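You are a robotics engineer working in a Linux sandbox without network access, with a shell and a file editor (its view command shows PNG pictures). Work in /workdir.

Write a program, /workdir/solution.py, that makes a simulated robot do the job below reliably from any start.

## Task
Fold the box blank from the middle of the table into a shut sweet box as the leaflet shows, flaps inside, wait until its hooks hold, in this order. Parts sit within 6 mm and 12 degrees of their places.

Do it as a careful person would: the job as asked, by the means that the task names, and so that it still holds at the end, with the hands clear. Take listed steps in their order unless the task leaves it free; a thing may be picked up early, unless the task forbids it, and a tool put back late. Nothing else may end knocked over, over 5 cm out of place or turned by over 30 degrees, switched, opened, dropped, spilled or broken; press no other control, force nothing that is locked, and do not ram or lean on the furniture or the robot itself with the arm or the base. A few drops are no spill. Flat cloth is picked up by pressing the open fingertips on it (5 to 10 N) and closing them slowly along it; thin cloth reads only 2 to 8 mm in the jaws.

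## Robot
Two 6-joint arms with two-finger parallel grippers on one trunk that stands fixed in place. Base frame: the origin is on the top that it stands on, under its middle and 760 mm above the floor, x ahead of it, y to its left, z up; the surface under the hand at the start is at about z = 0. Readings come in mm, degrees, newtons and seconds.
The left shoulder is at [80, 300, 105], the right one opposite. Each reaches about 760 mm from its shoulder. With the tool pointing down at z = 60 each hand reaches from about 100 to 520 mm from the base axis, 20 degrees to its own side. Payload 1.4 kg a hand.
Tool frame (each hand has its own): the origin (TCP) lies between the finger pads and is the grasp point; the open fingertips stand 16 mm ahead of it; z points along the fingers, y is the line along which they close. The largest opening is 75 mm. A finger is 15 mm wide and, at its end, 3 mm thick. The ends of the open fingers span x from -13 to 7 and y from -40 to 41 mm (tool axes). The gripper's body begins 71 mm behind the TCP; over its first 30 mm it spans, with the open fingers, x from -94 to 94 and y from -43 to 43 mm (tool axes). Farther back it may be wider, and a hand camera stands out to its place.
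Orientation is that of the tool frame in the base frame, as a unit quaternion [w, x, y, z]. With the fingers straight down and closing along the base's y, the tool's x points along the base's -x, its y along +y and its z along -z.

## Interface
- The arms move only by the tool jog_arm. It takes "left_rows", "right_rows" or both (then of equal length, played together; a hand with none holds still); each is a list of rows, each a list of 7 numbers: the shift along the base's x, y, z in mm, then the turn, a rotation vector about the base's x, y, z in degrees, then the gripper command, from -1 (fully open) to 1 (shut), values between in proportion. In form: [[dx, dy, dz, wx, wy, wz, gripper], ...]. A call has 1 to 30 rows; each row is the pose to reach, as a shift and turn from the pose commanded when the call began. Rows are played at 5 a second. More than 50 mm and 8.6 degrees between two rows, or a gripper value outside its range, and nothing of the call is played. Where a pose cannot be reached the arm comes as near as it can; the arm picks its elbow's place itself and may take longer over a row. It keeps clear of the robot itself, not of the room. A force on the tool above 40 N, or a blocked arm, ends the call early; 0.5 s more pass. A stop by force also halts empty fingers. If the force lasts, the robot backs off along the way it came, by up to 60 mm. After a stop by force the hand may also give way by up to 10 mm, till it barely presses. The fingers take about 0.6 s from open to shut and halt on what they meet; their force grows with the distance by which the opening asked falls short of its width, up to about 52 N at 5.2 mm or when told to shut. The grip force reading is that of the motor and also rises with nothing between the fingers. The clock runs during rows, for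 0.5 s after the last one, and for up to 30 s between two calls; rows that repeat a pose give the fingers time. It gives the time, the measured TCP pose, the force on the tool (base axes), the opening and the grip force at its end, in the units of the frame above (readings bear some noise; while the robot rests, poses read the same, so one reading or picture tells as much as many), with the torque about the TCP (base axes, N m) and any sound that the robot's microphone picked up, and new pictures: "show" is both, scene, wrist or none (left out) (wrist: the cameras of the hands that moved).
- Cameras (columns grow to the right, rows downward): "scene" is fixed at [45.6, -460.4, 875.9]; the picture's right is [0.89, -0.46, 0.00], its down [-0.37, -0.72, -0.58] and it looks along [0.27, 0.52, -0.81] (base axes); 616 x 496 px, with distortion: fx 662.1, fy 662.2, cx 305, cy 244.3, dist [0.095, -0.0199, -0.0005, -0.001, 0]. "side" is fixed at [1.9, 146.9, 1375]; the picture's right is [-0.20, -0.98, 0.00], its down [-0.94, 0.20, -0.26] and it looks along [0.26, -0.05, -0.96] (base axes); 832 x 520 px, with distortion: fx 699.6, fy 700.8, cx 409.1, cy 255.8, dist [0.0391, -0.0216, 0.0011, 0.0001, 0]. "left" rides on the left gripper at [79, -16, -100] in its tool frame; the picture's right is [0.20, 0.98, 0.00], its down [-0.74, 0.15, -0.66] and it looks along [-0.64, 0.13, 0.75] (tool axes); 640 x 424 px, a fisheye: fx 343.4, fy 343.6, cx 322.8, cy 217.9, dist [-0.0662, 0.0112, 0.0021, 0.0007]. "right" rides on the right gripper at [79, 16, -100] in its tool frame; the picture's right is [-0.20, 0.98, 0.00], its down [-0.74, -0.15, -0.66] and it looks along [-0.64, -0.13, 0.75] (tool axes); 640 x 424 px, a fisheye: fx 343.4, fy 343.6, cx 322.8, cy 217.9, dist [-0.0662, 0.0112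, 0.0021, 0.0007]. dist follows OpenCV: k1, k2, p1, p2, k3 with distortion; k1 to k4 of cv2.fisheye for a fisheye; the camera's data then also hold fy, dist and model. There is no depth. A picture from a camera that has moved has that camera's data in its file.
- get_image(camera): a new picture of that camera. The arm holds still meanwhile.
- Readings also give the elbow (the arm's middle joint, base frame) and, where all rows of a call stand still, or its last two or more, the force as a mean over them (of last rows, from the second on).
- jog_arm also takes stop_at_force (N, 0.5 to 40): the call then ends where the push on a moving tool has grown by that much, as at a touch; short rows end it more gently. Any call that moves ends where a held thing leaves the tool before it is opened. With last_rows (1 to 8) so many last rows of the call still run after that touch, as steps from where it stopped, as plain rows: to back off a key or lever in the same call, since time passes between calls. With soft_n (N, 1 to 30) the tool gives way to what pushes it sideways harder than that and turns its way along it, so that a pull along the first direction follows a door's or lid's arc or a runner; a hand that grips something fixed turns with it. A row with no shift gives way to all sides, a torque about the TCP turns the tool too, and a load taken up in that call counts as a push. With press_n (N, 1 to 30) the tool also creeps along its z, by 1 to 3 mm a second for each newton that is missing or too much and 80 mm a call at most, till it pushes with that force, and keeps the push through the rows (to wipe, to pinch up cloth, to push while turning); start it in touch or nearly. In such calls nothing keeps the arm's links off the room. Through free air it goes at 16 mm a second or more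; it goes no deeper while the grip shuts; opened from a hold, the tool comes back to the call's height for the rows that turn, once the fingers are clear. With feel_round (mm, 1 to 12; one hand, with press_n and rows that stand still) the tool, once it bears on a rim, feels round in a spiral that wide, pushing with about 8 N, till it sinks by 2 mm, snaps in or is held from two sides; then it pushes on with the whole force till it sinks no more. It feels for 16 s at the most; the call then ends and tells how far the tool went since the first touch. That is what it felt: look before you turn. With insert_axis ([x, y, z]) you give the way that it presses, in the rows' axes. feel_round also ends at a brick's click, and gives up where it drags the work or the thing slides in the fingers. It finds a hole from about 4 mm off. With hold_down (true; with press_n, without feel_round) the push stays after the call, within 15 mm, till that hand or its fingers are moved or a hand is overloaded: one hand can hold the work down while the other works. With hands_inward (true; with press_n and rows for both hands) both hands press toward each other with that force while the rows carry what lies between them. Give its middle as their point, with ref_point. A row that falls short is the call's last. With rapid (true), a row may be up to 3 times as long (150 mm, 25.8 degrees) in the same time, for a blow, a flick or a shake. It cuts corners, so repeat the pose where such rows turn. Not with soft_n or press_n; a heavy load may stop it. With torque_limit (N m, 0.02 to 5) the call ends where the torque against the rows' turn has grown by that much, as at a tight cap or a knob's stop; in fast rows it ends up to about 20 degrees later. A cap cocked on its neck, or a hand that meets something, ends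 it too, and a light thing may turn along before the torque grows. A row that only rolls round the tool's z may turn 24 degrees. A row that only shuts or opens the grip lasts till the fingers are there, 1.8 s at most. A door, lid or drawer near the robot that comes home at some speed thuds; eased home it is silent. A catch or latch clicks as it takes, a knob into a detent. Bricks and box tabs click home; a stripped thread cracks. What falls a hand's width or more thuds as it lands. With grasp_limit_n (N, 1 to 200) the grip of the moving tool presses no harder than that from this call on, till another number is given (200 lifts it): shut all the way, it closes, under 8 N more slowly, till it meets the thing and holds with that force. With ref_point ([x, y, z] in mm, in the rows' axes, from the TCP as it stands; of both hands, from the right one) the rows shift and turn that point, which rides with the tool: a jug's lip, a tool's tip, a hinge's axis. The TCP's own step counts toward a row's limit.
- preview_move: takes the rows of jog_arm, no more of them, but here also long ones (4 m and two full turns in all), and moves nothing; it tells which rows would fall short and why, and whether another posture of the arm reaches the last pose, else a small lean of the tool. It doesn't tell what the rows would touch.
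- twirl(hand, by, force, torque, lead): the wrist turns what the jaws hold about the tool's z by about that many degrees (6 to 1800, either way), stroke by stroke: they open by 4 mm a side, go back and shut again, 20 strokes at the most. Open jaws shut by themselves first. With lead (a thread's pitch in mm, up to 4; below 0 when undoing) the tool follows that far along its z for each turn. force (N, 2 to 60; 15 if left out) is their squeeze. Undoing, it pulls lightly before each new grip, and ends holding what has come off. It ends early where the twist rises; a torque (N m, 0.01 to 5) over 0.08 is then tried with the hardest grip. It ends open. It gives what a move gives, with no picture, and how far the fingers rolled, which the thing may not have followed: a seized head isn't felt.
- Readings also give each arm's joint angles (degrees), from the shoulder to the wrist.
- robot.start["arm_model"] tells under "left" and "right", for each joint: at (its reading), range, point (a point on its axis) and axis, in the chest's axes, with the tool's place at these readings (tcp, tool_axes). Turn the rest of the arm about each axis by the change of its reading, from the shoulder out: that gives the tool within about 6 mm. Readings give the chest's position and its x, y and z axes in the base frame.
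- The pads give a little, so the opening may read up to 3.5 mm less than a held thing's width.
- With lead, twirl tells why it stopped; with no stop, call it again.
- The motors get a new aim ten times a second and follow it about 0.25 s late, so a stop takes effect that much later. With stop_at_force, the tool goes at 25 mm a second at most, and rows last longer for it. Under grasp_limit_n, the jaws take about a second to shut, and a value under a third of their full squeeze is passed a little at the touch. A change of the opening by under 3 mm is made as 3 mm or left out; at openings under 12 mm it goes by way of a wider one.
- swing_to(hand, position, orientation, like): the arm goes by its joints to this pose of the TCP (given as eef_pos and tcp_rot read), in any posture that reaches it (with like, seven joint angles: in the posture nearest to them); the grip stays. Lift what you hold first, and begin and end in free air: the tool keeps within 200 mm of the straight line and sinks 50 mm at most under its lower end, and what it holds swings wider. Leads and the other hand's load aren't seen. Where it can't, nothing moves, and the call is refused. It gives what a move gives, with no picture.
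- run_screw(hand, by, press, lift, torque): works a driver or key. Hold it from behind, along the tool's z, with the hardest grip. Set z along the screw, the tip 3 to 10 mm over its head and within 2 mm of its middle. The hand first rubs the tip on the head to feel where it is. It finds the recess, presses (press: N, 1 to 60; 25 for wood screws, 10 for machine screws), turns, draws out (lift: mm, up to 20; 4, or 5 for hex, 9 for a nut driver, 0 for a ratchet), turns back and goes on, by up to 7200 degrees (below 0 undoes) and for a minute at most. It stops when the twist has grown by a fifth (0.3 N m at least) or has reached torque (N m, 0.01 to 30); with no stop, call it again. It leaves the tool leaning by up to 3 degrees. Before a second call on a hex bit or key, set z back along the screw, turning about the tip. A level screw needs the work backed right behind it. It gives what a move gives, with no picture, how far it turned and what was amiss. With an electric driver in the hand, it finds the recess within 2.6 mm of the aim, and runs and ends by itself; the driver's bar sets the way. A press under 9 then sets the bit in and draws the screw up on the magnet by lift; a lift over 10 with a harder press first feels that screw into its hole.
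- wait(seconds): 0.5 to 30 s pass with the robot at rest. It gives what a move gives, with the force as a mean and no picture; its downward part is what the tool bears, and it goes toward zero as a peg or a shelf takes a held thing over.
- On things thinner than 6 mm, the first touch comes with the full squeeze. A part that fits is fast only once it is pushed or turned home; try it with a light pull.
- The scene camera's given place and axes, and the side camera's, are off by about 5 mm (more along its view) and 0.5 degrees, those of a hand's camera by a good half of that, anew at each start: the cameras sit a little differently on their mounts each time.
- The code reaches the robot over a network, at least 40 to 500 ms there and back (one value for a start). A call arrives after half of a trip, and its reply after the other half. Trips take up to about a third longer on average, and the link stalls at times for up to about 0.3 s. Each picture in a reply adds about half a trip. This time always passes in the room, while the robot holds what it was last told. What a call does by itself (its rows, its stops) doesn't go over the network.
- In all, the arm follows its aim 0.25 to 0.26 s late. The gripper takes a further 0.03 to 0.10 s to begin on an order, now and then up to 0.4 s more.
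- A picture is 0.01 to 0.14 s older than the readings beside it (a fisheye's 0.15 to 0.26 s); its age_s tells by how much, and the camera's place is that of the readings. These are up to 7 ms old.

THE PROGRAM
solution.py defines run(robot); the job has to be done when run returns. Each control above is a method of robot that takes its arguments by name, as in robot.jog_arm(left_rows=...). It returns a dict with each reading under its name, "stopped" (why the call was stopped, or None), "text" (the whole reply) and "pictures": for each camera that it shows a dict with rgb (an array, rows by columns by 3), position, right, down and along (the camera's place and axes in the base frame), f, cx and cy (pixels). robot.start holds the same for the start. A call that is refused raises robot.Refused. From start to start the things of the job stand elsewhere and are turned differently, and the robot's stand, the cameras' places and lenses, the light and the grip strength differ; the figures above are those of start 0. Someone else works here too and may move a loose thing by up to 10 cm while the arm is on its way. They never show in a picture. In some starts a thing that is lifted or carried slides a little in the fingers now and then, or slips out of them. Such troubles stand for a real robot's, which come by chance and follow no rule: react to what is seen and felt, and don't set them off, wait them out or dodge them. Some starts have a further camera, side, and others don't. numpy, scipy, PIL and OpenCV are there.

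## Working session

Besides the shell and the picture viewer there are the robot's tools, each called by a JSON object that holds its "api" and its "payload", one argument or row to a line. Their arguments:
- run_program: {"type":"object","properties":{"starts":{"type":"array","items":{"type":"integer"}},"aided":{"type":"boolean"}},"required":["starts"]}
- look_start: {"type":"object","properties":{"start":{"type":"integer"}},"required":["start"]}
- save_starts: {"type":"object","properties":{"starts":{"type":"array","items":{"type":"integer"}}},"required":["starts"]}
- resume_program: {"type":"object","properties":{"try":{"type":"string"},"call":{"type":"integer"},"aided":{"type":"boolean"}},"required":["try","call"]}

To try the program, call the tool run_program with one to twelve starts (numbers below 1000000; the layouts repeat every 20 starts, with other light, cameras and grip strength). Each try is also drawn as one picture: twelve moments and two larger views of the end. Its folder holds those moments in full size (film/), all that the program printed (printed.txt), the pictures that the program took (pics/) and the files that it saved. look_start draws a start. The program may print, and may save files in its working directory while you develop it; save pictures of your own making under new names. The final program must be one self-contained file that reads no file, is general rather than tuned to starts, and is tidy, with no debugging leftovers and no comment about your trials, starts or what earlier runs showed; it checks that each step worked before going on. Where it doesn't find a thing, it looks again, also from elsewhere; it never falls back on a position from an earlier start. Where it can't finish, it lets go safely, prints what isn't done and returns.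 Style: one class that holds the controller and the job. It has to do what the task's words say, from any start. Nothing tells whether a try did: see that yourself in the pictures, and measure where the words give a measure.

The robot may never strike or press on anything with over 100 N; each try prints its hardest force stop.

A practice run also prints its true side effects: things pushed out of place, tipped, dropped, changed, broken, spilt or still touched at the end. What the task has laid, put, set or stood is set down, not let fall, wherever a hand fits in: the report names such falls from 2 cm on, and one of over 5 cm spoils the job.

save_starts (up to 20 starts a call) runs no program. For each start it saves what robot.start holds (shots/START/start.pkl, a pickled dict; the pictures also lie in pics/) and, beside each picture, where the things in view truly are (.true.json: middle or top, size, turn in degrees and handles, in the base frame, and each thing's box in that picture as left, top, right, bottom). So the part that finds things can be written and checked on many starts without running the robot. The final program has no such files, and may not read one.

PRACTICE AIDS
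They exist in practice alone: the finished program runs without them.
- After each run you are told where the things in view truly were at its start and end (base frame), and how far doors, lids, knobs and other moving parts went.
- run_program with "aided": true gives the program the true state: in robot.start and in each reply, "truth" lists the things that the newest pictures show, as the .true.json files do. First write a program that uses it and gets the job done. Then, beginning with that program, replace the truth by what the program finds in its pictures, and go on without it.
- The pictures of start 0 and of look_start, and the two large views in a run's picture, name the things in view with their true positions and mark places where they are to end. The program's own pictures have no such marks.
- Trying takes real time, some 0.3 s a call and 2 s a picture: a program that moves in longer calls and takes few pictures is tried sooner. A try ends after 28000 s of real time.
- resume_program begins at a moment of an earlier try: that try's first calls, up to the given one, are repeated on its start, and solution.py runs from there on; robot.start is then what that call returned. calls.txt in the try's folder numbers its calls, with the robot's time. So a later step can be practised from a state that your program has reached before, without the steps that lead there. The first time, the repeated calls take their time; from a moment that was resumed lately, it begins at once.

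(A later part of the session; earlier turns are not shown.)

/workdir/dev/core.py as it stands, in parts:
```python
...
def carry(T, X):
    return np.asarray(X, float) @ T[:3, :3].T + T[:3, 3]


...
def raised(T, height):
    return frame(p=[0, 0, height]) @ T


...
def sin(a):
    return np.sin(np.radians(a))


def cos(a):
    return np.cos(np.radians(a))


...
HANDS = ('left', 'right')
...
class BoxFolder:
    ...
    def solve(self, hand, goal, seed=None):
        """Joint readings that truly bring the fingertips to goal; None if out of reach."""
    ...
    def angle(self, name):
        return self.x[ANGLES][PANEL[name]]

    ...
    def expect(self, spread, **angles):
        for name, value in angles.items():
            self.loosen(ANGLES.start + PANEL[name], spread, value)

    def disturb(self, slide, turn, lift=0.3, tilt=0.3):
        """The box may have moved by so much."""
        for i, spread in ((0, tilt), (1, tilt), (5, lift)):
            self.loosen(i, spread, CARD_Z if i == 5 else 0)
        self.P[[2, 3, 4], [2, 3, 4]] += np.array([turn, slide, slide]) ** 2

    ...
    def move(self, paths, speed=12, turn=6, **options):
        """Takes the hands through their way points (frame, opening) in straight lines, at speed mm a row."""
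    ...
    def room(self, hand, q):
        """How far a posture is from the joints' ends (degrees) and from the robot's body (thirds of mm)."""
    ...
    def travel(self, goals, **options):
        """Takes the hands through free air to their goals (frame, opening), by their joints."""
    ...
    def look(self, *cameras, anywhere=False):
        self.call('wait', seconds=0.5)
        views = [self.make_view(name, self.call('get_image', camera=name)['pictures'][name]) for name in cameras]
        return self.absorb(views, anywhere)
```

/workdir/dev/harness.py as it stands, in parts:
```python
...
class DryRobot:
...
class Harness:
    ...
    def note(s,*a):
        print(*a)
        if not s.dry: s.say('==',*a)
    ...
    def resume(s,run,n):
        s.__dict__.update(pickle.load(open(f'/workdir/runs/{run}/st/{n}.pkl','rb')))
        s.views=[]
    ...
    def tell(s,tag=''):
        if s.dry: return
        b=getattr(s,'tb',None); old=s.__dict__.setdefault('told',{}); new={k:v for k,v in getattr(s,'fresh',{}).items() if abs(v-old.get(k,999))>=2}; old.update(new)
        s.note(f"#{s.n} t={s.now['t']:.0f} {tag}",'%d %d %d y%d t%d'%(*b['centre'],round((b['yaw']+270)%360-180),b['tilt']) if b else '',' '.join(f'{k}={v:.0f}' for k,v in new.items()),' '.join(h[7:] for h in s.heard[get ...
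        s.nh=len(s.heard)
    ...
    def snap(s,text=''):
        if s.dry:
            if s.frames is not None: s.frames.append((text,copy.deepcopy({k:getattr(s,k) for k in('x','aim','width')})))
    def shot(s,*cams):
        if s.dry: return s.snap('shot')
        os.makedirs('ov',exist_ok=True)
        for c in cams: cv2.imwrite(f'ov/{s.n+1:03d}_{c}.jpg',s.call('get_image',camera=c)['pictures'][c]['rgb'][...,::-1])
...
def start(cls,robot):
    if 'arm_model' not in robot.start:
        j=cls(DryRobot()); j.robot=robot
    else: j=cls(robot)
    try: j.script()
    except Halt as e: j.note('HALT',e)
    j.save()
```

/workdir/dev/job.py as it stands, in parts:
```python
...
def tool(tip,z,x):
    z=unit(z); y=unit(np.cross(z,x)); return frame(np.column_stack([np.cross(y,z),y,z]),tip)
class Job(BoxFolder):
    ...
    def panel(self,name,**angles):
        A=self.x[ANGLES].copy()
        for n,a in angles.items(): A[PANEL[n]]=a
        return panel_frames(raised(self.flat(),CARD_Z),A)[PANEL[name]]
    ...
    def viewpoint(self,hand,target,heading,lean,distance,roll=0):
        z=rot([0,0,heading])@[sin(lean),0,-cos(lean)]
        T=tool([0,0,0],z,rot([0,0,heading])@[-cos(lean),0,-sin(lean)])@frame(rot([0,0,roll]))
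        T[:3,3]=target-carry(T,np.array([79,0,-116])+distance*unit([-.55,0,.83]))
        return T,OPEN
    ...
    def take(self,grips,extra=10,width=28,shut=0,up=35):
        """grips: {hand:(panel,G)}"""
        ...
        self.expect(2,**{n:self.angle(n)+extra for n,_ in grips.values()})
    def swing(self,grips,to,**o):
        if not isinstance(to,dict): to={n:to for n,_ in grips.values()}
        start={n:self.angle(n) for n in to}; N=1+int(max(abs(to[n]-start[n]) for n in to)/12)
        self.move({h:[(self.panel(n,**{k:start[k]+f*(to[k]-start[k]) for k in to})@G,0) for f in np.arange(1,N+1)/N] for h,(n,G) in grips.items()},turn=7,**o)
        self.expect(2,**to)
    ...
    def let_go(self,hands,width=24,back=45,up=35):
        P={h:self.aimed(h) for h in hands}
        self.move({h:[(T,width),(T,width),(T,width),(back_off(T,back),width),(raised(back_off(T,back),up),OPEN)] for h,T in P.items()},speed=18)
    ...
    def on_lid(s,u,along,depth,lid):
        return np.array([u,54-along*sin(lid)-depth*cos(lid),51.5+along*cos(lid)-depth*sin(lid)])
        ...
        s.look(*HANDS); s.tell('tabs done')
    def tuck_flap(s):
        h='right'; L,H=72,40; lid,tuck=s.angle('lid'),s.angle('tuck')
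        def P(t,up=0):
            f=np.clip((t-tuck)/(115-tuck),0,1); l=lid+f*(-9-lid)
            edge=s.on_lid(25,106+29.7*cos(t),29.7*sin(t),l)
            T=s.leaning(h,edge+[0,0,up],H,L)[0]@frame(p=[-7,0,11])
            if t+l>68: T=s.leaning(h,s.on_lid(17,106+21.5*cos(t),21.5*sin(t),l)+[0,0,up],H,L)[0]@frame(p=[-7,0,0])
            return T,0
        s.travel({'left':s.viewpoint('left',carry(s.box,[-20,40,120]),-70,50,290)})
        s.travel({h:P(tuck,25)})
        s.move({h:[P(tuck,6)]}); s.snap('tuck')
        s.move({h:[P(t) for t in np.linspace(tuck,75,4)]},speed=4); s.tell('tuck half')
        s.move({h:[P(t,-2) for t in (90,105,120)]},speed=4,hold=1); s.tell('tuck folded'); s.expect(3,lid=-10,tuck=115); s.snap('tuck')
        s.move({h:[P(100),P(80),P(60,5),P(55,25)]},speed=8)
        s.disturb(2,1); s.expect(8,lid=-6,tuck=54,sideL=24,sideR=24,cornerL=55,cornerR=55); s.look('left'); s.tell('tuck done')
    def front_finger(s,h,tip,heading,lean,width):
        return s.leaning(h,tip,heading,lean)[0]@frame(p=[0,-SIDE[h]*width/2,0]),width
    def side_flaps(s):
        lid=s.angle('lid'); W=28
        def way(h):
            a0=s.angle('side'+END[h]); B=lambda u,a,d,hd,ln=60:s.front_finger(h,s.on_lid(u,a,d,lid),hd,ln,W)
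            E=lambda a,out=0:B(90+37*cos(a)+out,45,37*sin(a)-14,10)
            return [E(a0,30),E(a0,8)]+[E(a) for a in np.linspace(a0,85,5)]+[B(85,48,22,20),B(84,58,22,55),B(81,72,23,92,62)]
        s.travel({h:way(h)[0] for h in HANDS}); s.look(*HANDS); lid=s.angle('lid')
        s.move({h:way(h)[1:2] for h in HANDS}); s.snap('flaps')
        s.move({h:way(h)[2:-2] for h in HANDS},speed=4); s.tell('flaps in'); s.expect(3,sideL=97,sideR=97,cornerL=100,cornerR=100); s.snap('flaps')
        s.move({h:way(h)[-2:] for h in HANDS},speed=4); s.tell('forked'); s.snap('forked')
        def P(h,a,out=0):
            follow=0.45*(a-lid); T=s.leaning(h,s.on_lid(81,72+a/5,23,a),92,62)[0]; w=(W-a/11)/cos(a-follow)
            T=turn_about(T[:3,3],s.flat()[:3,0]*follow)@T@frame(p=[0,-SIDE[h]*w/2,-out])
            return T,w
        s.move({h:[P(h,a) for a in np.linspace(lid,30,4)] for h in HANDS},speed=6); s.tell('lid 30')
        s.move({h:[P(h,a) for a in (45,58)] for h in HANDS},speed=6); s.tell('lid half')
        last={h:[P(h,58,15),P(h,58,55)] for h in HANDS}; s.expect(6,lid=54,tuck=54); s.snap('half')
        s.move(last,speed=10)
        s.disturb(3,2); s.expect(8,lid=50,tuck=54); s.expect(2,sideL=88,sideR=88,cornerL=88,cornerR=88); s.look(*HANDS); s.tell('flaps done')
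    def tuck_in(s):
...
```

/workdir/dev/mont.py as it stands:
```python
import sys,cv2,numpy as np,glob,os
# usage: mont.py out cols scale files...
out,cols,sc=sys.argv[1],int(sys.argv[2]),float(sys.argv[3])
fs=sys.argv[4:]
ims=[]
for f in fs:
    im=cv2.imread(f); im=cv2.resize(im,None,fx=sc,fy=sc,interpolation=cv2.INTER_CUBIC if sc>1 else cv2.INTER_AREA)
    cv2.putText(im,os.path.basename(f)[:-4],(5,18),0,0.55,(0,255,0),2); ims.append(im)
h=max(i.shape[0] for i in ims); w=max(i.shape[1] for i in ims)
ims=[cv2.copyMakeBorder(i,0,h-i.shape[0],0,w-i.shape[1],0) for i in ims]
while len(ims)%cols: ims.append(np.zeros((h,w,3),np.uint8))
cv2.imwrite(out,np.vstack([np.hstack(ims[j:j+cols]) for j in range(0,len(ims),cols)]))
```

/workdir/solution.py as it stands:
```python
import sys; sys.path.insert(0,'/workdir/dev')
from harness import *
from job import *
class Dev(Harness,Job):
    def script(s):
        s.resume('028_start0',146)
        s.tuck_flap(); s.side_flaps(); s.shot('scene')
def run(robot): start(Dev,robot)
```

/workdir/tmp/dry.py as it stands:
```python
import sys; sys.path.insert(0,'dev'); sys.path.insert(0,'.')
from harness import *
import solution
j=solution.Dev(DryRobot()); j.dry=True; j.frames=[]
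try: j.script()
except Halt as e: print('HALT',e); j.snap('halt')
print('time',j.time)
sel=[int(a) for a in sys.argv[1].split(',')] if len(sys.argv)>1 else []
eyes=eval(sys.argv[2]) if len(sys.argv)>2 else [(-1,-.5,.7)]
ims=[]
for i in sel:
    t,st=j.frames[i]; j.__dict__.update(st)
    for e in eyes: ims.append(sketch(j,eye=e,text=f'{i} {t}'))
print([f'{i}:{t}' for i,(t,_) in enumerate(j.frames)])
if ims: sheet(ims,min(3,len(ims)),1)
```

```bash
cd /workdir; cut -c1-330 runs/029_start0/full.txt | sed -n 3,40p; python dev/mont.py tmp/m.png 2 1 runs/029_start0/ov/154* runs/029_start0/ov/158*
```

```text
#148 t=281.5 tuck_flap:175 | r at [ 17.4  61.5 212. ] err [ 0.1 -0.7  0.2] [-0.   0.   0.2] F [-2.  -0.8  2.3] w 0.0
      T: [279.0, -1.0, 1.0] tuck=26 cornerR=59 cornerL=58 sideL=26 lid=-4 sideR=24 endL=90 fhookL=89 bhookL=88 back=90 bhookR=89 endR=90 front=90 fhookR=89
#149 t=282.7 tuck_flap:176 | r at [ 18.4  61.8 193.2] err [ 1.2 -0.4  0.4] [-0.   0.   0.1] F [-1.1 -0.9  3.5] w 0.0
      T: [279.0, -1.0, 1.0] tuck=26 cornerR=59 cornerL=58 lid=-4 sideL=26 sideR=24 endL=90 fhookL=89 bhookL=88 back=90 bhookR=89 endR=90 front=90 fhookR=89
#150 t=285.1 tuck_flap:177 | r at [ 16.3  50.1 173.1] err [-1.   0.6  3.1] [0.6 0.6 0.1] F [-1.1  2.3  2.7] w 0.0
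      T: [279.0, -1.0, 3.0] tuck=71 cornerR=59 lid=-4 cornerL=58 sideL=26 sideR=24 endL=90 fhookL=89 back=90 bhookL=88 bhookR=89 endR=90 front=90 fhookR=89
== #150 t=285 tuck half 279 -1 3 y-87 t3 tuck=71 
#151 t=287.3 tuck_flap:178 | r at [ 13.3  55.1 163.2] err [-2.6  3.  11.2] [ 1.7  1.7 -0.2] F [ 0.1 -1.5  3.8] w 0.0
      T: [279.0, -1.0, 1.0] tuck=75 lid=-1 cornerR=59 cornerL=58 sideL=26 sideR=24 back=90 endL=90 fhookL=89 bhookL=88 bhookR=89 endR=90 front=90 fhookR=89
== #151 t=287 tuck folded 279 -1 1 y-87 t0 tuck=75 lid=-1 
#152 t=289.7 tuck_flap:179 | r at [ 17.2  52.8 202.4] err [-0.1 -0.2 -1.2] [-0.   0.3  0. ] F [ 0.3 -0.4 -1.7] w 0.0
      T: [279.0, -1.0, 1.0] tuck=42 cornerR=59 cornerL=58 sideL=26 lid=3 sideR=24 endL=90 fhookL=89 bhookL=88 back=90 bhookR=89 endR=90 front=90 fhookR=89
#154 look ('left',) share 0.48 pose [  0.1  -0.  -85.6 273.3   0.    1.1] true [279.0, -1.0, 1.0] front=90(90) back=90(90) lid=1(3) tuck=52(42)? endR=91(90) fhookR=91(89) bhookR=88(89) sideR=23(24) cornerR=55(59)? endL=89(90) fhookL=91(89) bhookL=89(88) sideL=25(26) cornerL=53(58)? 1.8s
== #154 t=291 tuck done 279 -1 1 y-87 t0 tuck=42 lid=3 
#155 t=297.3 side_flaps:189 | l at [-168.2   52.7   95.2] err [-0.8 -0.8  0.3] [ 0.1  0.1 -0.1] F [-0.9  1.9  2.8] w 28.1 | r at [168.7  54.3  96.2] err [ 1.1 -0.6  0.6] [ 0.1 -0.1 -0.2] F [0.2 0.2 1.2] w 28.1
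      T: [279.0, -1.0, 1.0] sideL=26 sideR=24 cornerL=58 cornerR=59 bhookL=88 bhookR=89 endL=90 endR=90 fhookL=89 fhookR=89 lid=3 tuck=42 back=90 front=90
#158 look ('left', 'right') share 0.46 pose [  0.   -0.2 -85.6 273.3   1.3   1.2] true [279.0, -1.0, 1.0] front=90(90) back=90(90) lid=-0(3) tuck=55(42) endR=91(90) fhookR=91(89) bhookR=88(89) sideR=27(24) cornerR=53(59)? endL=89(90) fhookL=91(89) bhookL=89(88) sideL=28(26) cornerL=54(58)? 3.2s
#159 t=301.2 side_flaps:190 | l at [-145.5   53.    93.9] err [-1.  -0.7 -1.3] [ 0.1  0.5 -0.2] F [-2.7 -0.1 -1.7] w 28.1 | r at [145.7  53.2  94.2] err [ 0.8 -1.3 -0.9] [-0.  -0.1  0.1] F [ 1.6 -0.5 -0.4] w 28.1
      T: [279.0, -1.0, 1.0] sideL=26 sideR=24 cornerL=58 cornerR=59 bhookL=88 bhookR=89 endL=90 endR=90 fhookL=89 fhookR=89 lid=3 tuck=42 back=90 front=90
    > heard: thud, thud, thud, thud
#160 t=305.7 side_flaps:191 | l at [-100.1   37.4   98.4] err [-1.9 -0.   0.1] [0.4 0.5 0.3] F [ 2.  -0.1 -0.9] w 28.1 | r at [100.1  36.4  96.8] err [ 2.  -1.1 -1.5] [-0.1 -0.5 -0.1] F [ 0.3 -1.2 -1. ] w 28.1
      T: [285.0, -2.0, 4.0] sideR=104 sideL=94 cornerR=104 cornerL=98 endL=90 endR=90 bhookR=89 bhookL=88 fhookL=89 fhookR=89 lid=3 tuck=40 back=90 front=90
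== #160 t=306 flaps in 285 -2 4 y-88 t0 sideR=104 sideL=94 cornerR=104 cornerL=98 
    > heard: thud, thud, thud, thud
#161 t=309.2 side_flaps:192 | l at [-80.9  46.5 122.6] err [-0.4  0.7  0.3] [-0.  -0.2  0.1] F [ 0.6 -3.  -1.2] w 28.1 | r at [ 81.5  46.1 121.6] err [ 1.   0.2 -0.7] [-0.1 -0.1 -0.3] F [-1.8 -3.6 -1.3] w 28.1
      T: [271.0, -1.0, 1.0] cornerR=62 sideR=60 sideL=48 cornerL=58 lid=3 tuck=39 endR=90 bhookR=89 bhookL=88 fhookR=89 back=90 endL=90 fhookL=89 front=90
== #161 t=309 forked 271 -1 1 y-68 t0 cornerR=62 sideR=60 sideL=48 cornerL=58 tuck=39 
#162 t=312.0 side_flaps:197 | l at [-80.5   8.3 109.1] err [ 0.   0.1 -0.3] [-0.4 -0.1 -0.2] F [0.  2.7 2. ] w 28.1 | r at [ 80.8   8.1 108.9] err [ 0.3 -0.1 -0.5] [-0.   0.4  0.1] F [0.3 4.3 0.6] w 28.1
      T: [243.0, 4.0, 1.0] sideR=61 cornerR=62 sideL=48 cornerL=58 lid=9 tuck=39 endR=90 bhookL=88 bhookR=89 fhookR=89 back=90 endL=90 fhookL=89 front=90
== #162 t=312 lid 30 243 4 1 y-67 t0 lid=9 
#163 t=314.3 side_flaps:198 | l at [-80.4 -16.1  82.8] err [0.1 0.8 1.8] [ 0.2 -0.3 -0.2] F [-0.9  3.2  0.1] w 28.1 | r at [ 80.9 -16.6  81.4] err [0.3 0.3 0.4] [0.1 0.  0. ] F [0.6 2.6 0.4] w 28.1
      T: [232.0, 7.0, 1.0] sideR=66 cornerR=67 sideL=48 endR=90 fhookR=89 bhookL=88 lid=31 bhookR=89 endL=90 cornerL=58 back=90 tuck=39 fhookL=89 front=90
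== #163 t=314 lid half 232 7 1 y-65 t0 sideR=66 cornerR=67 lid=31 
#164 t=316.5 side_flaps:200 | l at [-128.8  -26.9  105.2] err [ 0.2 -0.2  0.2] [-0.1 -0.2 -0.1] F [ 2.5 -1.1 -2.8] w 28.1 | r at [130.1 -26.7 104. ] err [ 1.1 -0.  -1. ] [ 0.1 -0.4  0.2] F [-2.4 -2.2 -3. ] w 28.1
      T: [228.0, 8.0, 1.0] sideL=48 cornerL=58 cornerR=61 sideR=56 bhookL=88 fhookR=89 endL=90 endR=90 lid=15 bhookR=89 tuck=39 fhookL=89 back=90 front=90
#167 look ('left', 'right') share 0.08 pose [ -0.1   0.  -85.  274.9   2.4   1.2] true [228.0, 8.0, 1.0] front=90(90) back=90(90) lid=52(15) tuck=54(39)? endR=91(90) fhookR=91(89) bhookR=88(89) sideR=88(56) cornerR=88(61) endL=89(90) fhookL=91(89) bhookL=89(88) sideL=88(48) cornerL=88(58) 2.6s
== #167 t=318 flaps done 228 8 1 y-64 t0 cornerR=61 sideR=56 lid=15 
```

```bash
cd /workdir; python - <<'E'
s=open('dev/job.py').read()
a=s.index("    def tuck_flap(s):"); b=s.index("    def front_finger(s,")
s=s[:a]+'''    def tuck_flap(s):
        h='right'; g={h:('tuck',tool([42,224,0],[-sin(55),-cos(55),0],[cos(55),-sin(55),0]))}
        s.travel({'left':s.viewpoint('left',carry(s.box,[-20,40,120]),-70,50,290)})
        s.take(g,0,26,up=0); s.tell('tuck taken'); s.snap('tuck')
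        s.swing(g,80,down=5); s.tell('tuck half'); s.swing(g,122,down=5); s.tell('tuck folded'); s.snap('tuck')
        s.swing(g,62,down=1); s.let_go([h],up=10)
        s.disturb(2,1); s.expect(4,lid=s.angle('lid')); s.expect(8,tuck=56,sideL=24,sideR=24,cornerL=58,cornerR=58); s.look(*HANDS); s.tell('tuck done')
'''+s[b:]
s=s.replace("def swing(self,grips,to,**o):","def swing(self,grips,to,down=0,**o):")
s=s.replace("self.move({h:[(self.panel(n,**{k:start[k]+f*(to[k]-start[k]) for k in to})@G,0) for f","self.move({h:[(raised(self.panel(n,**{k:start[k]+f*(to[k]-start[k]) for k in to})@G,-down),0) for f")
s=s.replace("E=lambda a,out=0:B(90+37*cos(a)+out,45,37*sin(a)-14,10)","E=lambda a,out=0:B(90+37*cos(a)+out,72-a/20,37*sin(a)-17,12)")
s=s.replace("[B(85,48,22,20),B(84,58,22,55),B(81,72,23,92,62)]","[B(86,67,20,22),B(85,66,21,55),B(82,65,22,92,62)]")
s=s.replace("s.on_lid(81,72+a/5,23,a),92,62)","s.on_lid(82,65,22,a)-[0,0,a/12],92,62)")
s=s.replace("s.move({h:way(h)[-2:] for h in HANDS},speed=4); s.tell('forked')","s.move({h:way(h)[-2:-1] for h in HANDS},speed=4); s.tell('turning'); s.move({h:way(h)[-1:] for h in HANDS},speed=4); s.tell('forked')")
s=s.replace("for a in (45,58)] for h in HANDS}","for a in (40,50)] for h in HANDS}").replace("last={h:[P(h,58,15),P(h,58,55)] for h in HANDS}; s.expect(6,lid=54,tuck=54)","last={h:[P(h,50,15),P(h,50,55)] for h in HANDS}; s.expect(6,lid=48,tuck=54)").replace("s.expect(8,lid=50,tuck=54); s.expect(2,sideL=88","s.expect(8,lid=35,tuck=54); s.expect(2,sideL=88")
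open('dev/job.py','w').write(s)
E
python tmp/dry.py 
```

```text
  tuck_flap:168 l rows 9 margin 20 
  take:36 r rows 11 margin 21 
  take:38 r rows 5 margin 41 r.f/cornerR=8 r.f/lid=10
  take:39 r rows 2 margin 45 r.f/tuck=-0 r.rack/cornerR=5 r.f/cornerR=5 r.rack/tuck=7 r.f/lid=8
  swing:44 r rows 10 margin 13 r.f/tuck=-4 r.f/cornerR=3 r.rack/cornerR=3 r.f/lid=5 r.rack/tuck=5
HALT the right hand cannot reach [326. -36. 151.]
time 13.300000000000004
['0:look', '1:tuck', '2:halt']
```

```bash
cd /workdir; cat > tmp/r1.py <<'E'
import sys; sys.path.insert(0,'dev'); sys.path.insert(0,'.')
from harness import *
import solution
from job import *
j=solution.Dev(DryRobot()); j.dry=True; j.resume('028_start0',146)
h='right'
for x0 in (274,310):
  j.x[3]=x0
  for lam in (20,35,45,55,70):
    for sg in (1,-1):
        G=tool([42,224,0],[-sin(lam),-cos(lam),0],sg*np.array([cos(lam),-sin(lam),0]))
        out=[]; qq=None
        for a in (27,60,80,100,110,122):
            q=j.solve(h,j.panel('tuck',tuck=a)@G); out.append(round(j.room(h,q))); qq=q if q is not None else qq
        print(x0,lam,sg,out, qq.round() if qq is not None else None)
E
python tmp/r1.py
```

```text
274 20 1 [32, 42, 28, 2, -1, -1] [ 68.  11. 159. -86. 133. -96.]
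274 20 -1 [-1, 5, 16, 3, -1, -1] [ 49.  -0. 171. -85. 115.  87.]
274 35 1 [44, 37, 19, 4, -1, -1] [ 59.   3. 167. -84. 110. -94.]
274 35 -1 [5, 11, 14, 4, -1, -1] [ 35.  -2. 171. -82.  85.  88.]
274 45 1 [52, 32, 15, 4, -1, -1] [ 51.  -1. 171. -83.  92. -93.]
274 45 -1 [7, 14, 15, 7, -1, -1] [ 26.   0. 167. -81.  67.  89.]
274 55 1 [46, 28, 13, 4, -1, -1] [ 41.  -3. 171. -81.  72. -93.]
274 55 -1 [8, 15, 18, 9, -1, -1] [ 20.   4. 162. -79.  51.  89.]
274 70 1 [28, 25, 14, 7, -1, -1] [ 28.  -1. 168. -79.  44. -92.]
274 70 -1 [3, 14, 21, 12, -1, -1] [ 15.  10. 152. -76.  30.  89.]
310 20 1 [31, 50, 30, 4, -1, -1] [ 60.  13. 156. -84. 126. -94.]
310 20 -1 [3, 8, 18, 4, -1, -1] [ 42.   5. 166. -84. 107.  87.]
310 35 1 [43, 41, 22, 5, -1, -1] [ 52.   7. 163. -83. 102. -93.]
310 35 -1 [8, 14, 19, 6, -1, -1] [ 29.   5. 164. -82.  80.  88.]
310 45 1 [50, 36, 19, 5, -1, -1] [ 44.   4. 165. -83.  84. -93.]
310 45 -1 [10, 16, 21, 8, -1, -1] [ 22.   7. 160. -80.  63.  89.]
310 55 1 [43, 33, 18, 7, -1, -1] [ 35.   4. 165. -81.  66. -92.]
310 55 -1 [10, 17, 22, 10, -1, -1] [ 17.  10. 155. -78.  48.  89.]
310 70 1 [26, 31, 20, 9, -1, -1] [ 23.   6. 161. -79.  39. -92.]
310 70 -1 [6, 15, 22, 14, 4, -1] [ 13.  20. 144. -84.  28.  86.]
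```

```bash
cd /workdir; sed -i "s/s.swing(g,80,down=5); s.tell('tuck half'); s.swing(g,122,down=5); s.tell('tuck folded')/s.swing(g,99,down=5); s.tell('tuck folded')/; s/s.swing(g,62,down=1); s.let_go(\[h\],up=10)/s.swing(g,56,down=1); s.let_go([h],up=10)/; s/s.expect(8,tuck=56,/s.expect(8,tuck=50,/" dev/job.py; python tmp/dry.py
```

```text
  tuck_flap:168 l rows 9 margin 20 
  take:36 r rows 11 margin 21 
  take:38 r rows 5 margin 41 r.f/cornerR=8 r.f/lid=10
  take:39 r rows 2 margin 45 r.f/tuck=-0 r.rack/cornerR=5 r.f/cornerR=5 r.rack/tuck=7 r.f/lid=8
  swing:44 r rows 14 margin 3 r.f/tuck=-4 r.f/cornerR=3 r.rack/cornerR=3 r.f/lid=5 r.rack/tuck=5
  swing:44 r rows 8 margin 5 r.f/tuck=-1 r.f/cornerR=6 r.rack/cornerR=6 r.f/lid=7 r.rack/tuck=7
  let_go:55 r rows 8 margin 31 r.f/cornerR=8 r.f/lid=9 r.f/tuck=11
  side_flaps:181 lr rows 21 margin 25 
  side_flaps:182 lr rows 2 margin 30 l.f/sideL=9 r.f/sideR=10
  side_flaps:183 lr rows 18 margin 32 l.f/cornerL=-4 r.f/cornerR=-4 l.f/sideL=-2 r.f/sideR=-2 l.rack/cornerL=9
  side_flaps:184 lr rows 6 margin 29 l.f/sideL=-0 r.f/sideR=-0 r.f/cornerR=4 l.f/cornerL=4
  side_flaps:184 lr rows 7 margin 25 l.f/sideL=-1 r.f/sideR=0 l.f/lid=4 r.f/lid=5 l.f/cornerL=6 r.f/cornerR=6 l.f/tuck=7 r.f/tuck=8
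  side_flaps:189 lr rows 10 margin 25 l.f/sideL=-1 r.f/sideR=-1 l.f/lid=-0 r.f/lid=1 l.cam/PILE=4 r.f/cornerR=7 l.f/cornerL=7 l.f/tuck=7 r.f/tuck=8
  side_flaps:190 lr rows 6 margin 18 l.cam/PILE=-17 l.stalk/PILE=-3 r.f/sideR=-1 l.f/sideL=-0
  side_flaps:192 lr rows 6 margin 18 l.cam/PILE=-15 r.f/sideR=-0 l.f/sideL=-0 l.f/lid=-0 l.stalk/PILE=-0 r.f/lid=3 r.f/cornerR=12 l.f/cornerL=12
time 45.0
['0:look', '1:tuck', '2:tuck', '3:look', '4:look', '5:flaps', '6:flaps', '7:forked', '8:half', '9:look', '10:shot']
```

{"api": "resume_program", "payload": {
  "try": "runs/028_start0",
  "call": 146,
  "aided": true
}}

```text
start 0: the program ran to its end; ended at 326 s after 27 calls; force stops 0; side effects: none; picture: runs/030_start0/film.png
truly, at the start (base frame, mm): box blank middle [290.0, -10.0, 1.0], turned -81.0 degrees; far front hook tab middle [426.0, 342.0, 26.0], turned to 20.0 degrees (shut 90.0, open 0.0); far lid corner tab middle [359.0, 224.0, 14.0], turned to 16.0 degrees (shut 90.0, open 0.0); far front hook tab middle [355.0, 400.0, 12.0], turned to -0.0 degrees (shut 90.0, open 0.0); far end wall middle [478.0, 396.0, 25.0], turned to 22.0 degrees (shut 90.0, open 0.0); front wall middle [342.0, 408.0, 20.0], turned to 13.0 degrees (shut 90.0, open 0.0); near lid corner tab middle [343.0, 399.0, 3.0], turned to 0.0 degrees (shut 90.0, open 0.0); near lid corner tab middle [334.0, 395.0, 2.0], turned to 0.0 degrees (shut 90.0, open 0.0); near lid corner tab middle [337.0, 410.0, 4.0], turned to 0.0 degrees (shut 90.0, open 0.0); mobile phone middle [311.0, -378.0, 5.0], turned -93.0 degrees; far lid side flap middle [367.0, 161.0, 11.0], turned to 33.9 degrees (shut 90.0, open 0.0); near lid corner tab middle [300.0, 392.0, 1.0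], turned to 0.0 degrees (shut 90.0, open 0.0); tuck flap middle [256.0, 210.0, 9.0], turned to 34.0 degrees (shut 90.0, open 0.0); box blank middle [392.0, 468.0, 16.0], turned -130.0 degrees; near lid side flap middle [603.0, -261.0, 139.0], turned to 88.7 degrees (shut 90.0, open 0.0); front wall middle [322.0, 462.0, 14.0], turned to -0.0 degrees (shut 90.0, open 0.0)
truly, at the end (base frame, mm): box blank middle [299.0, 29.0, 1.0], turned 162.0 degrees; far lid side flap middle [306.0, -76.0, 104.0], turned to 49.3 degrees (shut 90.0, open 0.0); near front hook tab middle [292.0, 127.0, 24.0], turned to 88.7 degrees (shut 90.0, open 0.0); far lid corner tab middle [296.0, -69.0, 157.0], turned to 59.1 degrees (shut 90.0, open 0.0); near end wall middle [326.0, 114.0, 25.0], turned to 89.7 degrees (shut 90.0, open 0.0); near lid side flap middle [365.0, 112.0, 104.0], turned to 50.8 degrees (shut 90.0, open 0.0); near lid corner tab middle [353.0, 111.0, 157.0], turned to 61.1 degrees (shut 90.0, open 0.0); far back hook tab middle [306.0, -68.0, 23.0], turned to 88.7 degrees (shut 90.0, open 0.0); far end wall middle [272.0, -55.0, 25.0], turned to 89.7 degrees (shut 90.0, open 0.0); front wall middle [247.0, 46.0, 26.0], turned to 89.5 degrees (shut 90.0, open 0.0); near back hook tab middle [361.0, 105.0, 23.0], turned to 88.5 degrees (shut 90.0, open 0.0); far front hook tab middle [237.0, -46.0, 24.0], turned to 88.9 degrees (shut 90.0, open 0.0); lid middle [349.0, 14.0, 104.0], turned to 2.0 degrees (shut 90.0, open 0.0); tuck flap middle [337.0, 17.0, 167.0], turned to 42.6 degrees (shut 90.0, open 0.0); back wall middle [350.0, 13.0, 26.0], turned to 89.9 degrees (shut 90.0, open 0.0); mobile phone middle [311.0, -378.0, 5.0], turned -93.0 degrees
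truly, parts that move: far front hook tab turns from 90 (shut) to 0 (open) degrees: 20 at the start, 20 to 20 on the way, 20 at the end; far lid corner tab turns from 90 (shut) to 0 (open) degrees: 16 at the start, 16 to 94.9 on the way, 59.1 at the end; far front hook tab turns from 90 (shut) to 0 (open) degrees: -0 at the start, -0 to -0 on the way, -0 at the end; far end wall turns from 90 (shut) to 0 (open) degrees: 22 at the start, 22 to 89.7 on the way, 89.7 at the end; front wall turns from 90 (shut) to 0 (open) degrees: 13 at the start, 13 to 13 on the way, 13 at the end; near lid corner tab turns from 90 (shut) to 0 (open) degrees: 0 at the start, 0 to 0 on the way, 0 at the end; near lid corner tab turns from 90 (shut) to 0 (open) degrees: 0 at the start, 0 to 0 on the way, 0 at the end; near lid corner tab turns from 90 (shut) to 0 (open) degrees: 0 at the start, 0 to 0 on the way, 0 at the end
#152 t=286 tuck taken 279 -1 1 y-87 t0  
#153 t=290 tuck folded 279 -1 1 y-87 t0 cornerR=56 tuck=99 sideR=9 cornerL=55 sideL=9 
#158 t=296 tuck done 280 0 1 y-87 t0 sideR=20 sideL=16 tuck=50 
#164 t=312 flaps in 282 0 1 y-87 t0 sideL=96 sideR=95 cornerR=95 cornerL=96 lid=-3 tuck=46 
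#165 t=314 turning 294 -1 2 y-87 t1 sideL=50 sideR=51 cornerR=88 cornerL=83 tuck=42 
#166 t=316 forked 317 23 1 y-101 t0 sideR=42 cornerR=62 cornerL=112 lid=2 
#167 t=319 lid 30 300 28 1 y-107 t0 sideR=46 cornerR=59 cornerL=61 
#168 t=321 lid half 299 29 1 y-108 t0 sideR=53 
#172 t=324 flaps done 299 29 1 y-108 t0 sideR=49
```

```bash
cd /workdir; grep -n "#16[3-6]" runs/030_start0/full.txt | cut -c1-330; cat > solution.py <<'E'
import sys; sys.path.insert(0,'/workdir/dev')
from harness import *
from job import *
class Dev(Harness,Job):
    def script(s):
        s.resume('030_start0',164); lid=s.angle('lid'); s.note('lid',lid)
        s.shot('left','right')
        for u,hd in ((86,30),(86,40),(86,50),(86,60)):
            s.move({h:[s.front_finger(h,s.on_lid(u,67,20,lid),hd,60,28)] for h in HANDS},speed=4,turn=4); s.tell(f'h{hd}'); s.shot('right')
def run(robot): start(Dev,robot)
E
```

```text
25:#163 t=307.5 side_flaps:182 | l at [-146.9   68.1  119.6] err [ 0.1 -0.4 -1.4] [-0.   0.1 -0.3] F [-2.7 -0.9 -1.5] w 26.8 | r at [146.4  64.4 119.5] err [-0.1 -1.8 -1.2] [-0.2  0.1  0.3] F [ 1.1 -1.4 -0.3] w 27.6
28:#164 t=311.9 side_flaps:183 | l at [-101.3   45.4  118.9] err [-2.4  1.2  0.2] [0.3 0.5 0.4] F [ 1.6 -0.1  0.4] w 26.8 | r at [101.9  44.4 118. ] err [ 2.8  0.2 -0.5] [ 0.2 -0.2 -0.8] F [-1.9  0.4  1.4] w 27.6
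30:== #164 t=312 flaps in 282 0 1 y-87 t0 sideL=96 sideR=95 cornerR=95 cornerL=96 lid=-3 tuck=46 
32:#165 t=313.9 side_flaps:184 | l at [-92.9  50.  117.7] err [-0.   0.7 -0. ] [ 0.1 -0.2  0.4] F [-0.6 -2.9 -1.6] w 26.8 | r at [ 93.6  48.6 116.9] err [ 0.4 -0.8 -0.7] [ 0.1 -0.3 -0. ] F [-0.2 -3.2 -2.1] w 27.6
34:== #165 t=314 turning 294 -1 2 y-87 t1 sideL=50 sideR=51 cornerR=88 cornerL=83 tuck=42 
36:#166 t=316.1 side_flaps:184 | l at [-81.6  51.2 116.9] err [-0.2  0.4  0.1] [ 0.  -0.2  0.2] F [ 0.7 -3.5 -2.5] w 26.8 | r at [ 82.7  50.1 116.1] err [ 1.  -0.7 -0.5] [ 0.  -0.1 -0.3] F [-2.  -4.8 -0.7] w 27.6
38:== #166 t=316 forked 317 23 1 y-101 t0 sideR=42 cornerR=62 cornerL=112 lid=2 
```

{"api": "resume_program", "payload": {
  "try": "runs/030_start0",
  "call": 164,
  "aided": true
}}

```text
start 0: the program ran to its end; ended at 320 s after 10 calls; force stops 0; side effects: blank ear a is still touched; blank ear b is still touched; picture: runs/031_start0/film.png
truly, at the start (base frame, mm): box blank middle [290.0, -10.0, 1.0], turned -81.0 degrees; far front hook tab middle [426.0, 342.0, 26.0], turned to 20.0 degrees (shut 90.0, open 0.0); far lid corner tab middle [359.0, 224.0, 14.0], turned to 16.0 degrees (shut 90.0, open 0.0); far front hook tab middle [355.0, 400.0, 12.0], turned to -0.0 degrees (shut 90.0, open 0.0); far end wall middle [478.0, 396.0, 25.0], turned to 22.0 degrees (shut 90.0, open 0.0); front wall middle [342.0, 408.0, 20.0], turned to 13.0 degrees (shut 90.0, open 0.0); near lid corner tab middle [343.0, 399.0, 3.0], turned to 0.0 degrees (shut 90.0, open 0.0); near lid corner tab middle [334.0, 395.0, 2.0], turned to 0.0 degrees (shut 90.0, open 0.0); near lid corner tab middle [337.0, 410.0, 4.0], turned to 0.0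 degrees (shut 90.0, open 0.0); mobile phone middle [311.0, -378.0, 5.0], turned -93.0 degrees; far lid side flap middle [367.0, 161.0, 11.0], turned to 33.9 degrees (shut 90.0, open 0.0); near lid corner tab middle [300.0, 392.0, 1.0], turned to 0.0 degrees (shut 90.0, open 0.0); tuck flap middle [256.0, 210.0, 9.0], turned to 34.0 degrees (shut 90.0, open 0.0); box blank middle [392.0, 468.0, 16.0], turned -130.0 degrees; near lid side flap middle [603.0, -261.0, 139.0], turned to 88.7 degrees (shut 90.0, open 0.0); front wall middle [322.0, 462.0, 14.0], turned to -0.0 degrees (shut 90.0, open 0.0)
truly, at the end (base frame, mm): box blank middle [286.0, 1.0, 4.0], turned -178.0 degrees; far lid side flap middle [339.0, -95.0, 106.0], turned to 54.7 degrees (shut 90.0, open 0.0); near lid side flap middle [332.0, 100.0, 106.0], turned to 54.5 degrees (shut 90.0, open 0.0); far lid corner tab middle [335.0, -84.0, 159.0], turned to 85.3 degrees (shut 90.0, open 0.0); near lid corner tab middle [328.0, 90.0, 159.0], turned to 83.2 degrees (shut 90.0, open 0.0); near back hook tab middle [321.0, 93.0, 25.0], turned to 88.5 degrees (shut 90.0, open 0.0); near end wall middle [284.0, 90.0, 28.0], turned to 89.6 degrees (shut 90.0, open 0.0); far back hook tab middle [327.0, -88.0, 25.0], turned to 88.8 degrees (shut 90.0, open 0.0); far end wall middle [291.0, -88.0, 28.0], turned to 89.7 degrees (shut 90.0, open 0.0); lid middle [350.0, 3.0, 103.0], turned to -3.1 degrees (shut 90.0, open 0.0); tuck flap middle [348.0, 3.0, 168.0], turned to 42.1 degrees (shut 90.0, open 0.0); near front hook tab middle [248.0, 90.0, 29.0], turned to 88.7 degrees (shut 90.0, open 0.0); far front hook tab middle [254.0, -91.0, 29.0], turned to 88.9 degrees (shut 90.0, open 0.0); back wall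 middle [342.0, 3.0, 26.0], turned to 89.6 degrees (shut 90.0, open 0.0); front wall middle [234.0, -1.0, 32.0], turned to 89.5 degrees (shut 90.0, open 0.0); far lid side flap middle [558.0, -111.0, 137.0], turned to 88.7 degrees (shut 90.0, open 0.0)
truly, parts that move: far front hook tab turns from 90 (shut) to 0 (open) degrees: 20 at the start, 20 to 20 on the way, 20 at the end; far lid corner tab turns from 90 (shut) to 0 (open) degrees: 16 at the start, 16 to 97.6 on the way, 85.3 at the end; far front hook tab turns from 90 (shut) to 0 (open) degrees: -0 at the start, -0 to -0 on the way, -0 at the end; far end wall turns from 90 (shut) to 0 (open) degrees: 22 at the start, 22 to 89.7 on the way, 89.7 at the end; front wall turns from 90 (shut) to 0 (open) degrees: 13 at the start, 13 to 13 on the way, 13 at the end; near lid corner tab turns from 90 (shut) to 0 (open) degrees: 0 at the start, 0 to 0 on the way, 0 at the end; near lid corner tab turns from 90 (shut) to 0 (open) degrees: 0 at the start, 0 to 0 on the way, 0 at the end; near lid corner tab turns from 90 (shut) to 0 (open) degrees: 0 at the start, 0 to 0 on the way, 0 at the end
lid -4.17378136683577
#167 t=314 h30 282 0 1 y-87 t0 sideR=97 cornerR=97 
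#169 t=316 h40 282 0 1 y-87 t0  
#171 t=318 h50 286 1 4 y-88 t4 sideL=55 sideR=55 cornerR=87 cornerL=85 tuck=44 
#173 t=320 h60 286 1 4 y-88 t4
```

```bash
cd /workdir; ls runs/031_start0/ov; python - <<'E'
import cv2,glob,numpy as np
fs=sorted(glob.glob('runs/031_start0/ov/*.jpg'))
ims=[cv2.resize(cv2.imread(f)[30:290,170:510],None,fx=1.4,fy=1.4,interpolation=cv2.INTER_CUBIC) for f in fs]
for i,f in zip(ims,fs): cv2.putText(i,f[-13:],(5,18),0,.55,(0,255,0),2)
cv2.imwrite('tmp/m.png',np.vstack([np.hstack(ims[:3]),np.hstack(ims[3:6])]))
E
```

```text
165_left.jpg
166_right.jpg
168_right.jpg
170_right.jpg
172_right.jpg
174_right.jpg
```

View /workdir/tmp/m.png

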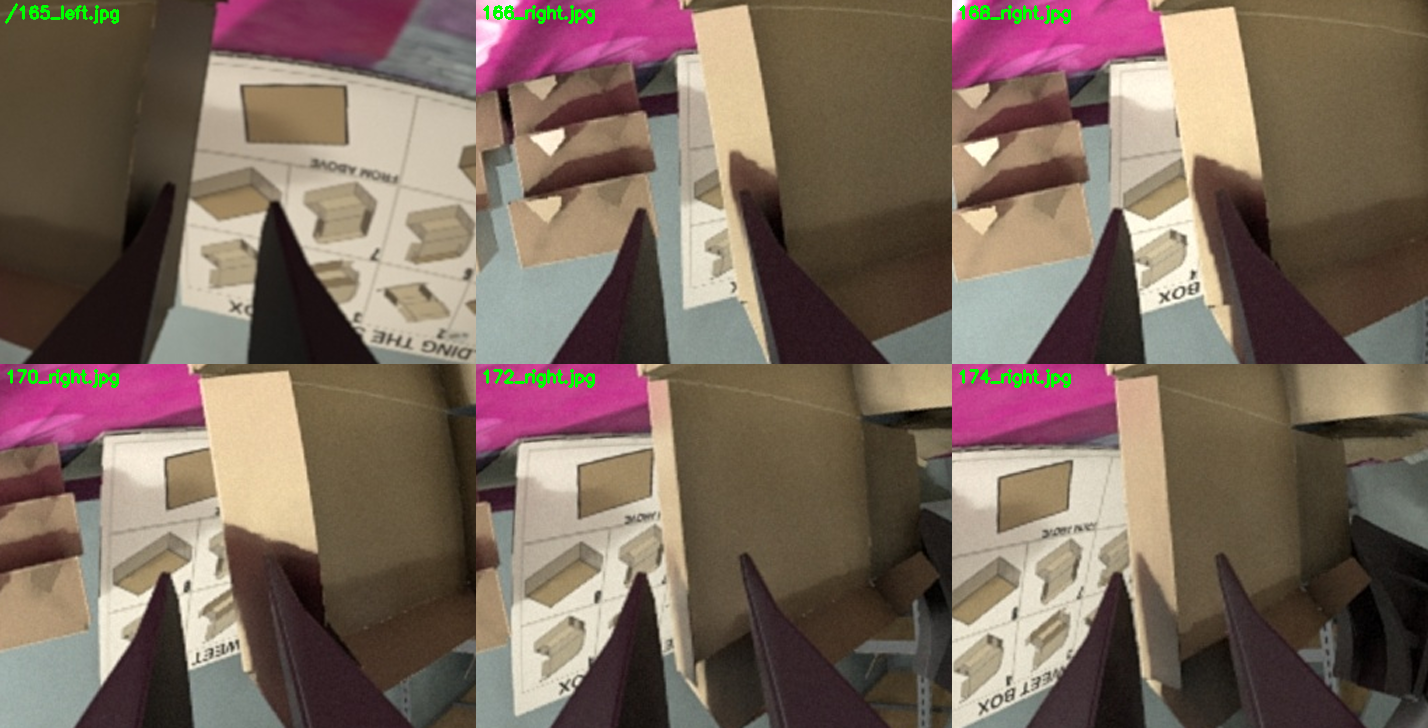

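```bash
cd /workdir; cat > solution.py <<'E'
import sys; sys.path.insert(0,'/workdir/dev')
from harness import *
from job import *
class Dev(Harness,Job):
    def script(s):
        s.resume('030_start0',164); lid=s.angle('lid')
        P=lambda h,a,dn:s.front_finger(h,s.on_lid(86,67,20,a)-[0,0,dn],28,60+max(a,0)/6,28)
        for a,dn in ((4,2),(12,3),(22,3),(34,3),(48,3)):
            s.move({h:[P(h,a,dn)] for h in HANDS},speed=5,turn=4); s.tell(f'a{a}'); s.shot('right')
def run(robot): start(Dev,robot)
E
python tmp/dry.py
```

```text
  script:9 lr rows 2 margin 28 r.f/sideR=1 l.f/sideL=1 l.f/cornerL=5 r.f/cornerR=5
  script:9 lr rows 3 margin 26 l.f/sideL=1 r.f/sideR=2 l.f/cornerL=7 r.f/cornerR=7
  script:9 lr rows 3 margin 22 l.f/sideL=3 r.f/sideR=3
  script:9 lr rows 3 margin 17 l.f/sideL=11 r.f/sideR=11
  script:9 lr rows 4 margin 11 
time 7.000000000000001
['0:shot', '1:shot', '2:shot', '3:shot', '4:shot']
```

{"api": "resume_program", "payload": {
  "try": "runs/030_start0",
  "call": 164,
  "aided": true
}}

```text
start 0: the program ran to its end; ended at 321 s after 10 calls; force stops 0; side effects: blank wing a is still touched; blank wing b is still touched; picture: runs/032_start0/film.png
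truly, at the start (base frame, mm): box blank middle [290.0, -10.0, 1.0], turned -81.0 degrees; far front hook tab middle [426.0, 342.0, 26.0], turned to 20.0 degrees (shut 90.0, open 0.0); far lid corner tab middle [359.0, 224.0, 14.0], turned to 16.0 degrees (shut 90.0, open 0.0); far front hook tab middle [355.0, 400.0, 12.0], turned to -0.0 degrees (shut 90.0, open 0.0); far end wall middle [478.0, 396.0, 25.0], turned to 22.0 degrees (shut 90.0, open 0.0); front wall middle [342.0, 408.0, 20.0], turned to 13.0 degrees (shut 90.0, open 0.0); near lid corner tab middle [343.0, 399.0, 3.0], turned to 0.0 degrees (shut 90.0, open 0.0); near lid corner tab middle [334.0, 395.0, 2.0], turned to 0.0 degrees (shut 90.0, open 0.0); near lid corner tab middle [337.0, 410.0, 4.0], turned to 0.0 degrees (shut 90.0, open 0.0); mobile phone middle [311.0, -378.0, 5.0], turned -93.0 degrees; far lid side flap middle [367.0, 161.0, 11.0], turned to 33.9 degrees (shut 90.0, open 0.0); near lid corner tab middle [300.0, 392.0, 1.0], turned to 0.0 degrees (shut 90.0, open 0.0); tuck flap middle [256.0, 210.0, 9.0], turned to 34.0 degrees (shut 90.0, open 0.0); box blank middle [392.0, 468.0, 16.0], turned -130.0 degrees; near lid side flap middle [603.0, -261.0, 139.0], turned to 88.7 degrees (shut 90.0, open 0.0); front wall middle [322.0, 462.0, 14.0], turned to -0.0 degrees (shut 90.0, open 0.0)
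truly, at the end (base frame, mm): box blank middle [281.0, 0.0, 1.0], turned -176.0 degrees; near lid side flap middle [279.0, 86.0, 77.0], turned to 94.4 degrees (shut 90.0, open 0.0); far lid side flap middle [291.0, -85.0, 77.0], turned to 94.8 degrees (shut 90.0, open 0.0); far lid corner tab middle [250.0, -86.0, 108.0], turned to 94.8 degrees (shut 90.0, open 0.0); near lid corner tab middle [239.0, 81.0, 108.0], turned to 94.3 degrees (shut 90.0, open 0.0); near end wall middle [275.0, 89.0, 25.0], turned to 89.7 degrees (shut 90.0, open 0.0); far end wall middle [287.0, -89.0, 25.0], turned to 89.7 degrees (shut 90.0, open 0.0); near front hook tab middle [238.0, 88.0, 24.0], turned to 88.7 degrees (shut 90.0, open 0.0); far front hook tab middle [251.0, -93.0, 24.0], turned to 88.9 degrees (shut 90.0, open 0.0); near back hook tab middle [311.0, 93.0, 23.0], turned to 88.5 degrees (shut 90.0, open 0.0); far back hook tab middle [324.0, -88.0, 23.0], turned to 88.7 degrees (shut 90.0, open 0.0); lid middle [298.0, 1.0, 89.0], turned to 44.0 degrees (shut 90.0, open 0.0); tuck flap middle [246.0, -2.0, 127.0], turned to 45.7 degrees (shut 90.0, open 0.0); front wall middle [227.0, -4.0, 26.0], turned to 89.5 degrees (shut 90.0, open 0.0); back wall middle [335.0, 4.0, 26.0], turned to 90.1 degrees (shut 90.0, open 0.0); mobile phone middle [311.0, -378.0, 5.0], turned -93.0 degrees
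truly, parts that move: far front hook tab turns from 90 (shut) to 0 (open) degrees: 20 at the start, 20 to 20 on the way, 20 at the end; far lid corner tab turns from 90 (shut) to 0 (open) degrees: 16 at the start, 16 to 97.7 on the way, 94.8 at the end; far front hook tab turns from 90 (shut) to 0 (open) degrees: -0 at the start, -0 to -0 on the way, -0 at the end; far end wall turns from 90 (shut) to 0 (open) degrees: 22 at the start, 22 to 89.7 on the way, 89.7 at the end; front wall turns from 90 (shut) to 0 (open) degrees: 13 at the start, 13 to 13 on the way, 13 at the end; near lid corner tab turns from 90 (shut) to 0 (open) degrees: 0 at the start, 0 to 0 on the way, 0 at the end; near lid corner tab turns from 90 (shut) to 0 (open) degrees: 0 at the start, 0 to 0 on the way, 0 at the end; near lid corner tab turns from 90 (shut) to 0 (open) degrees: 0 at the start, 0 to 0 on the way, 0 at the end
#165 t=313 a4 282 0 1 y-87 t0 sideL=99 sideR=97 cornerR=98 cornerL=99 lid=4 
#167 t=315 a12 282 0 1 y-87 t0 cornerR=96 cornerL=97 lid=11 
#169 t=317 a22 282 0 1 y-86 t0 sideL=95 cornerL=95 lid=20 
#171 t=319 a34 282 0 1 y-86 t0 sideR=94 lid=30 
#173 t=321 a48 281 0 1 y-86 t0 lid=44
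```

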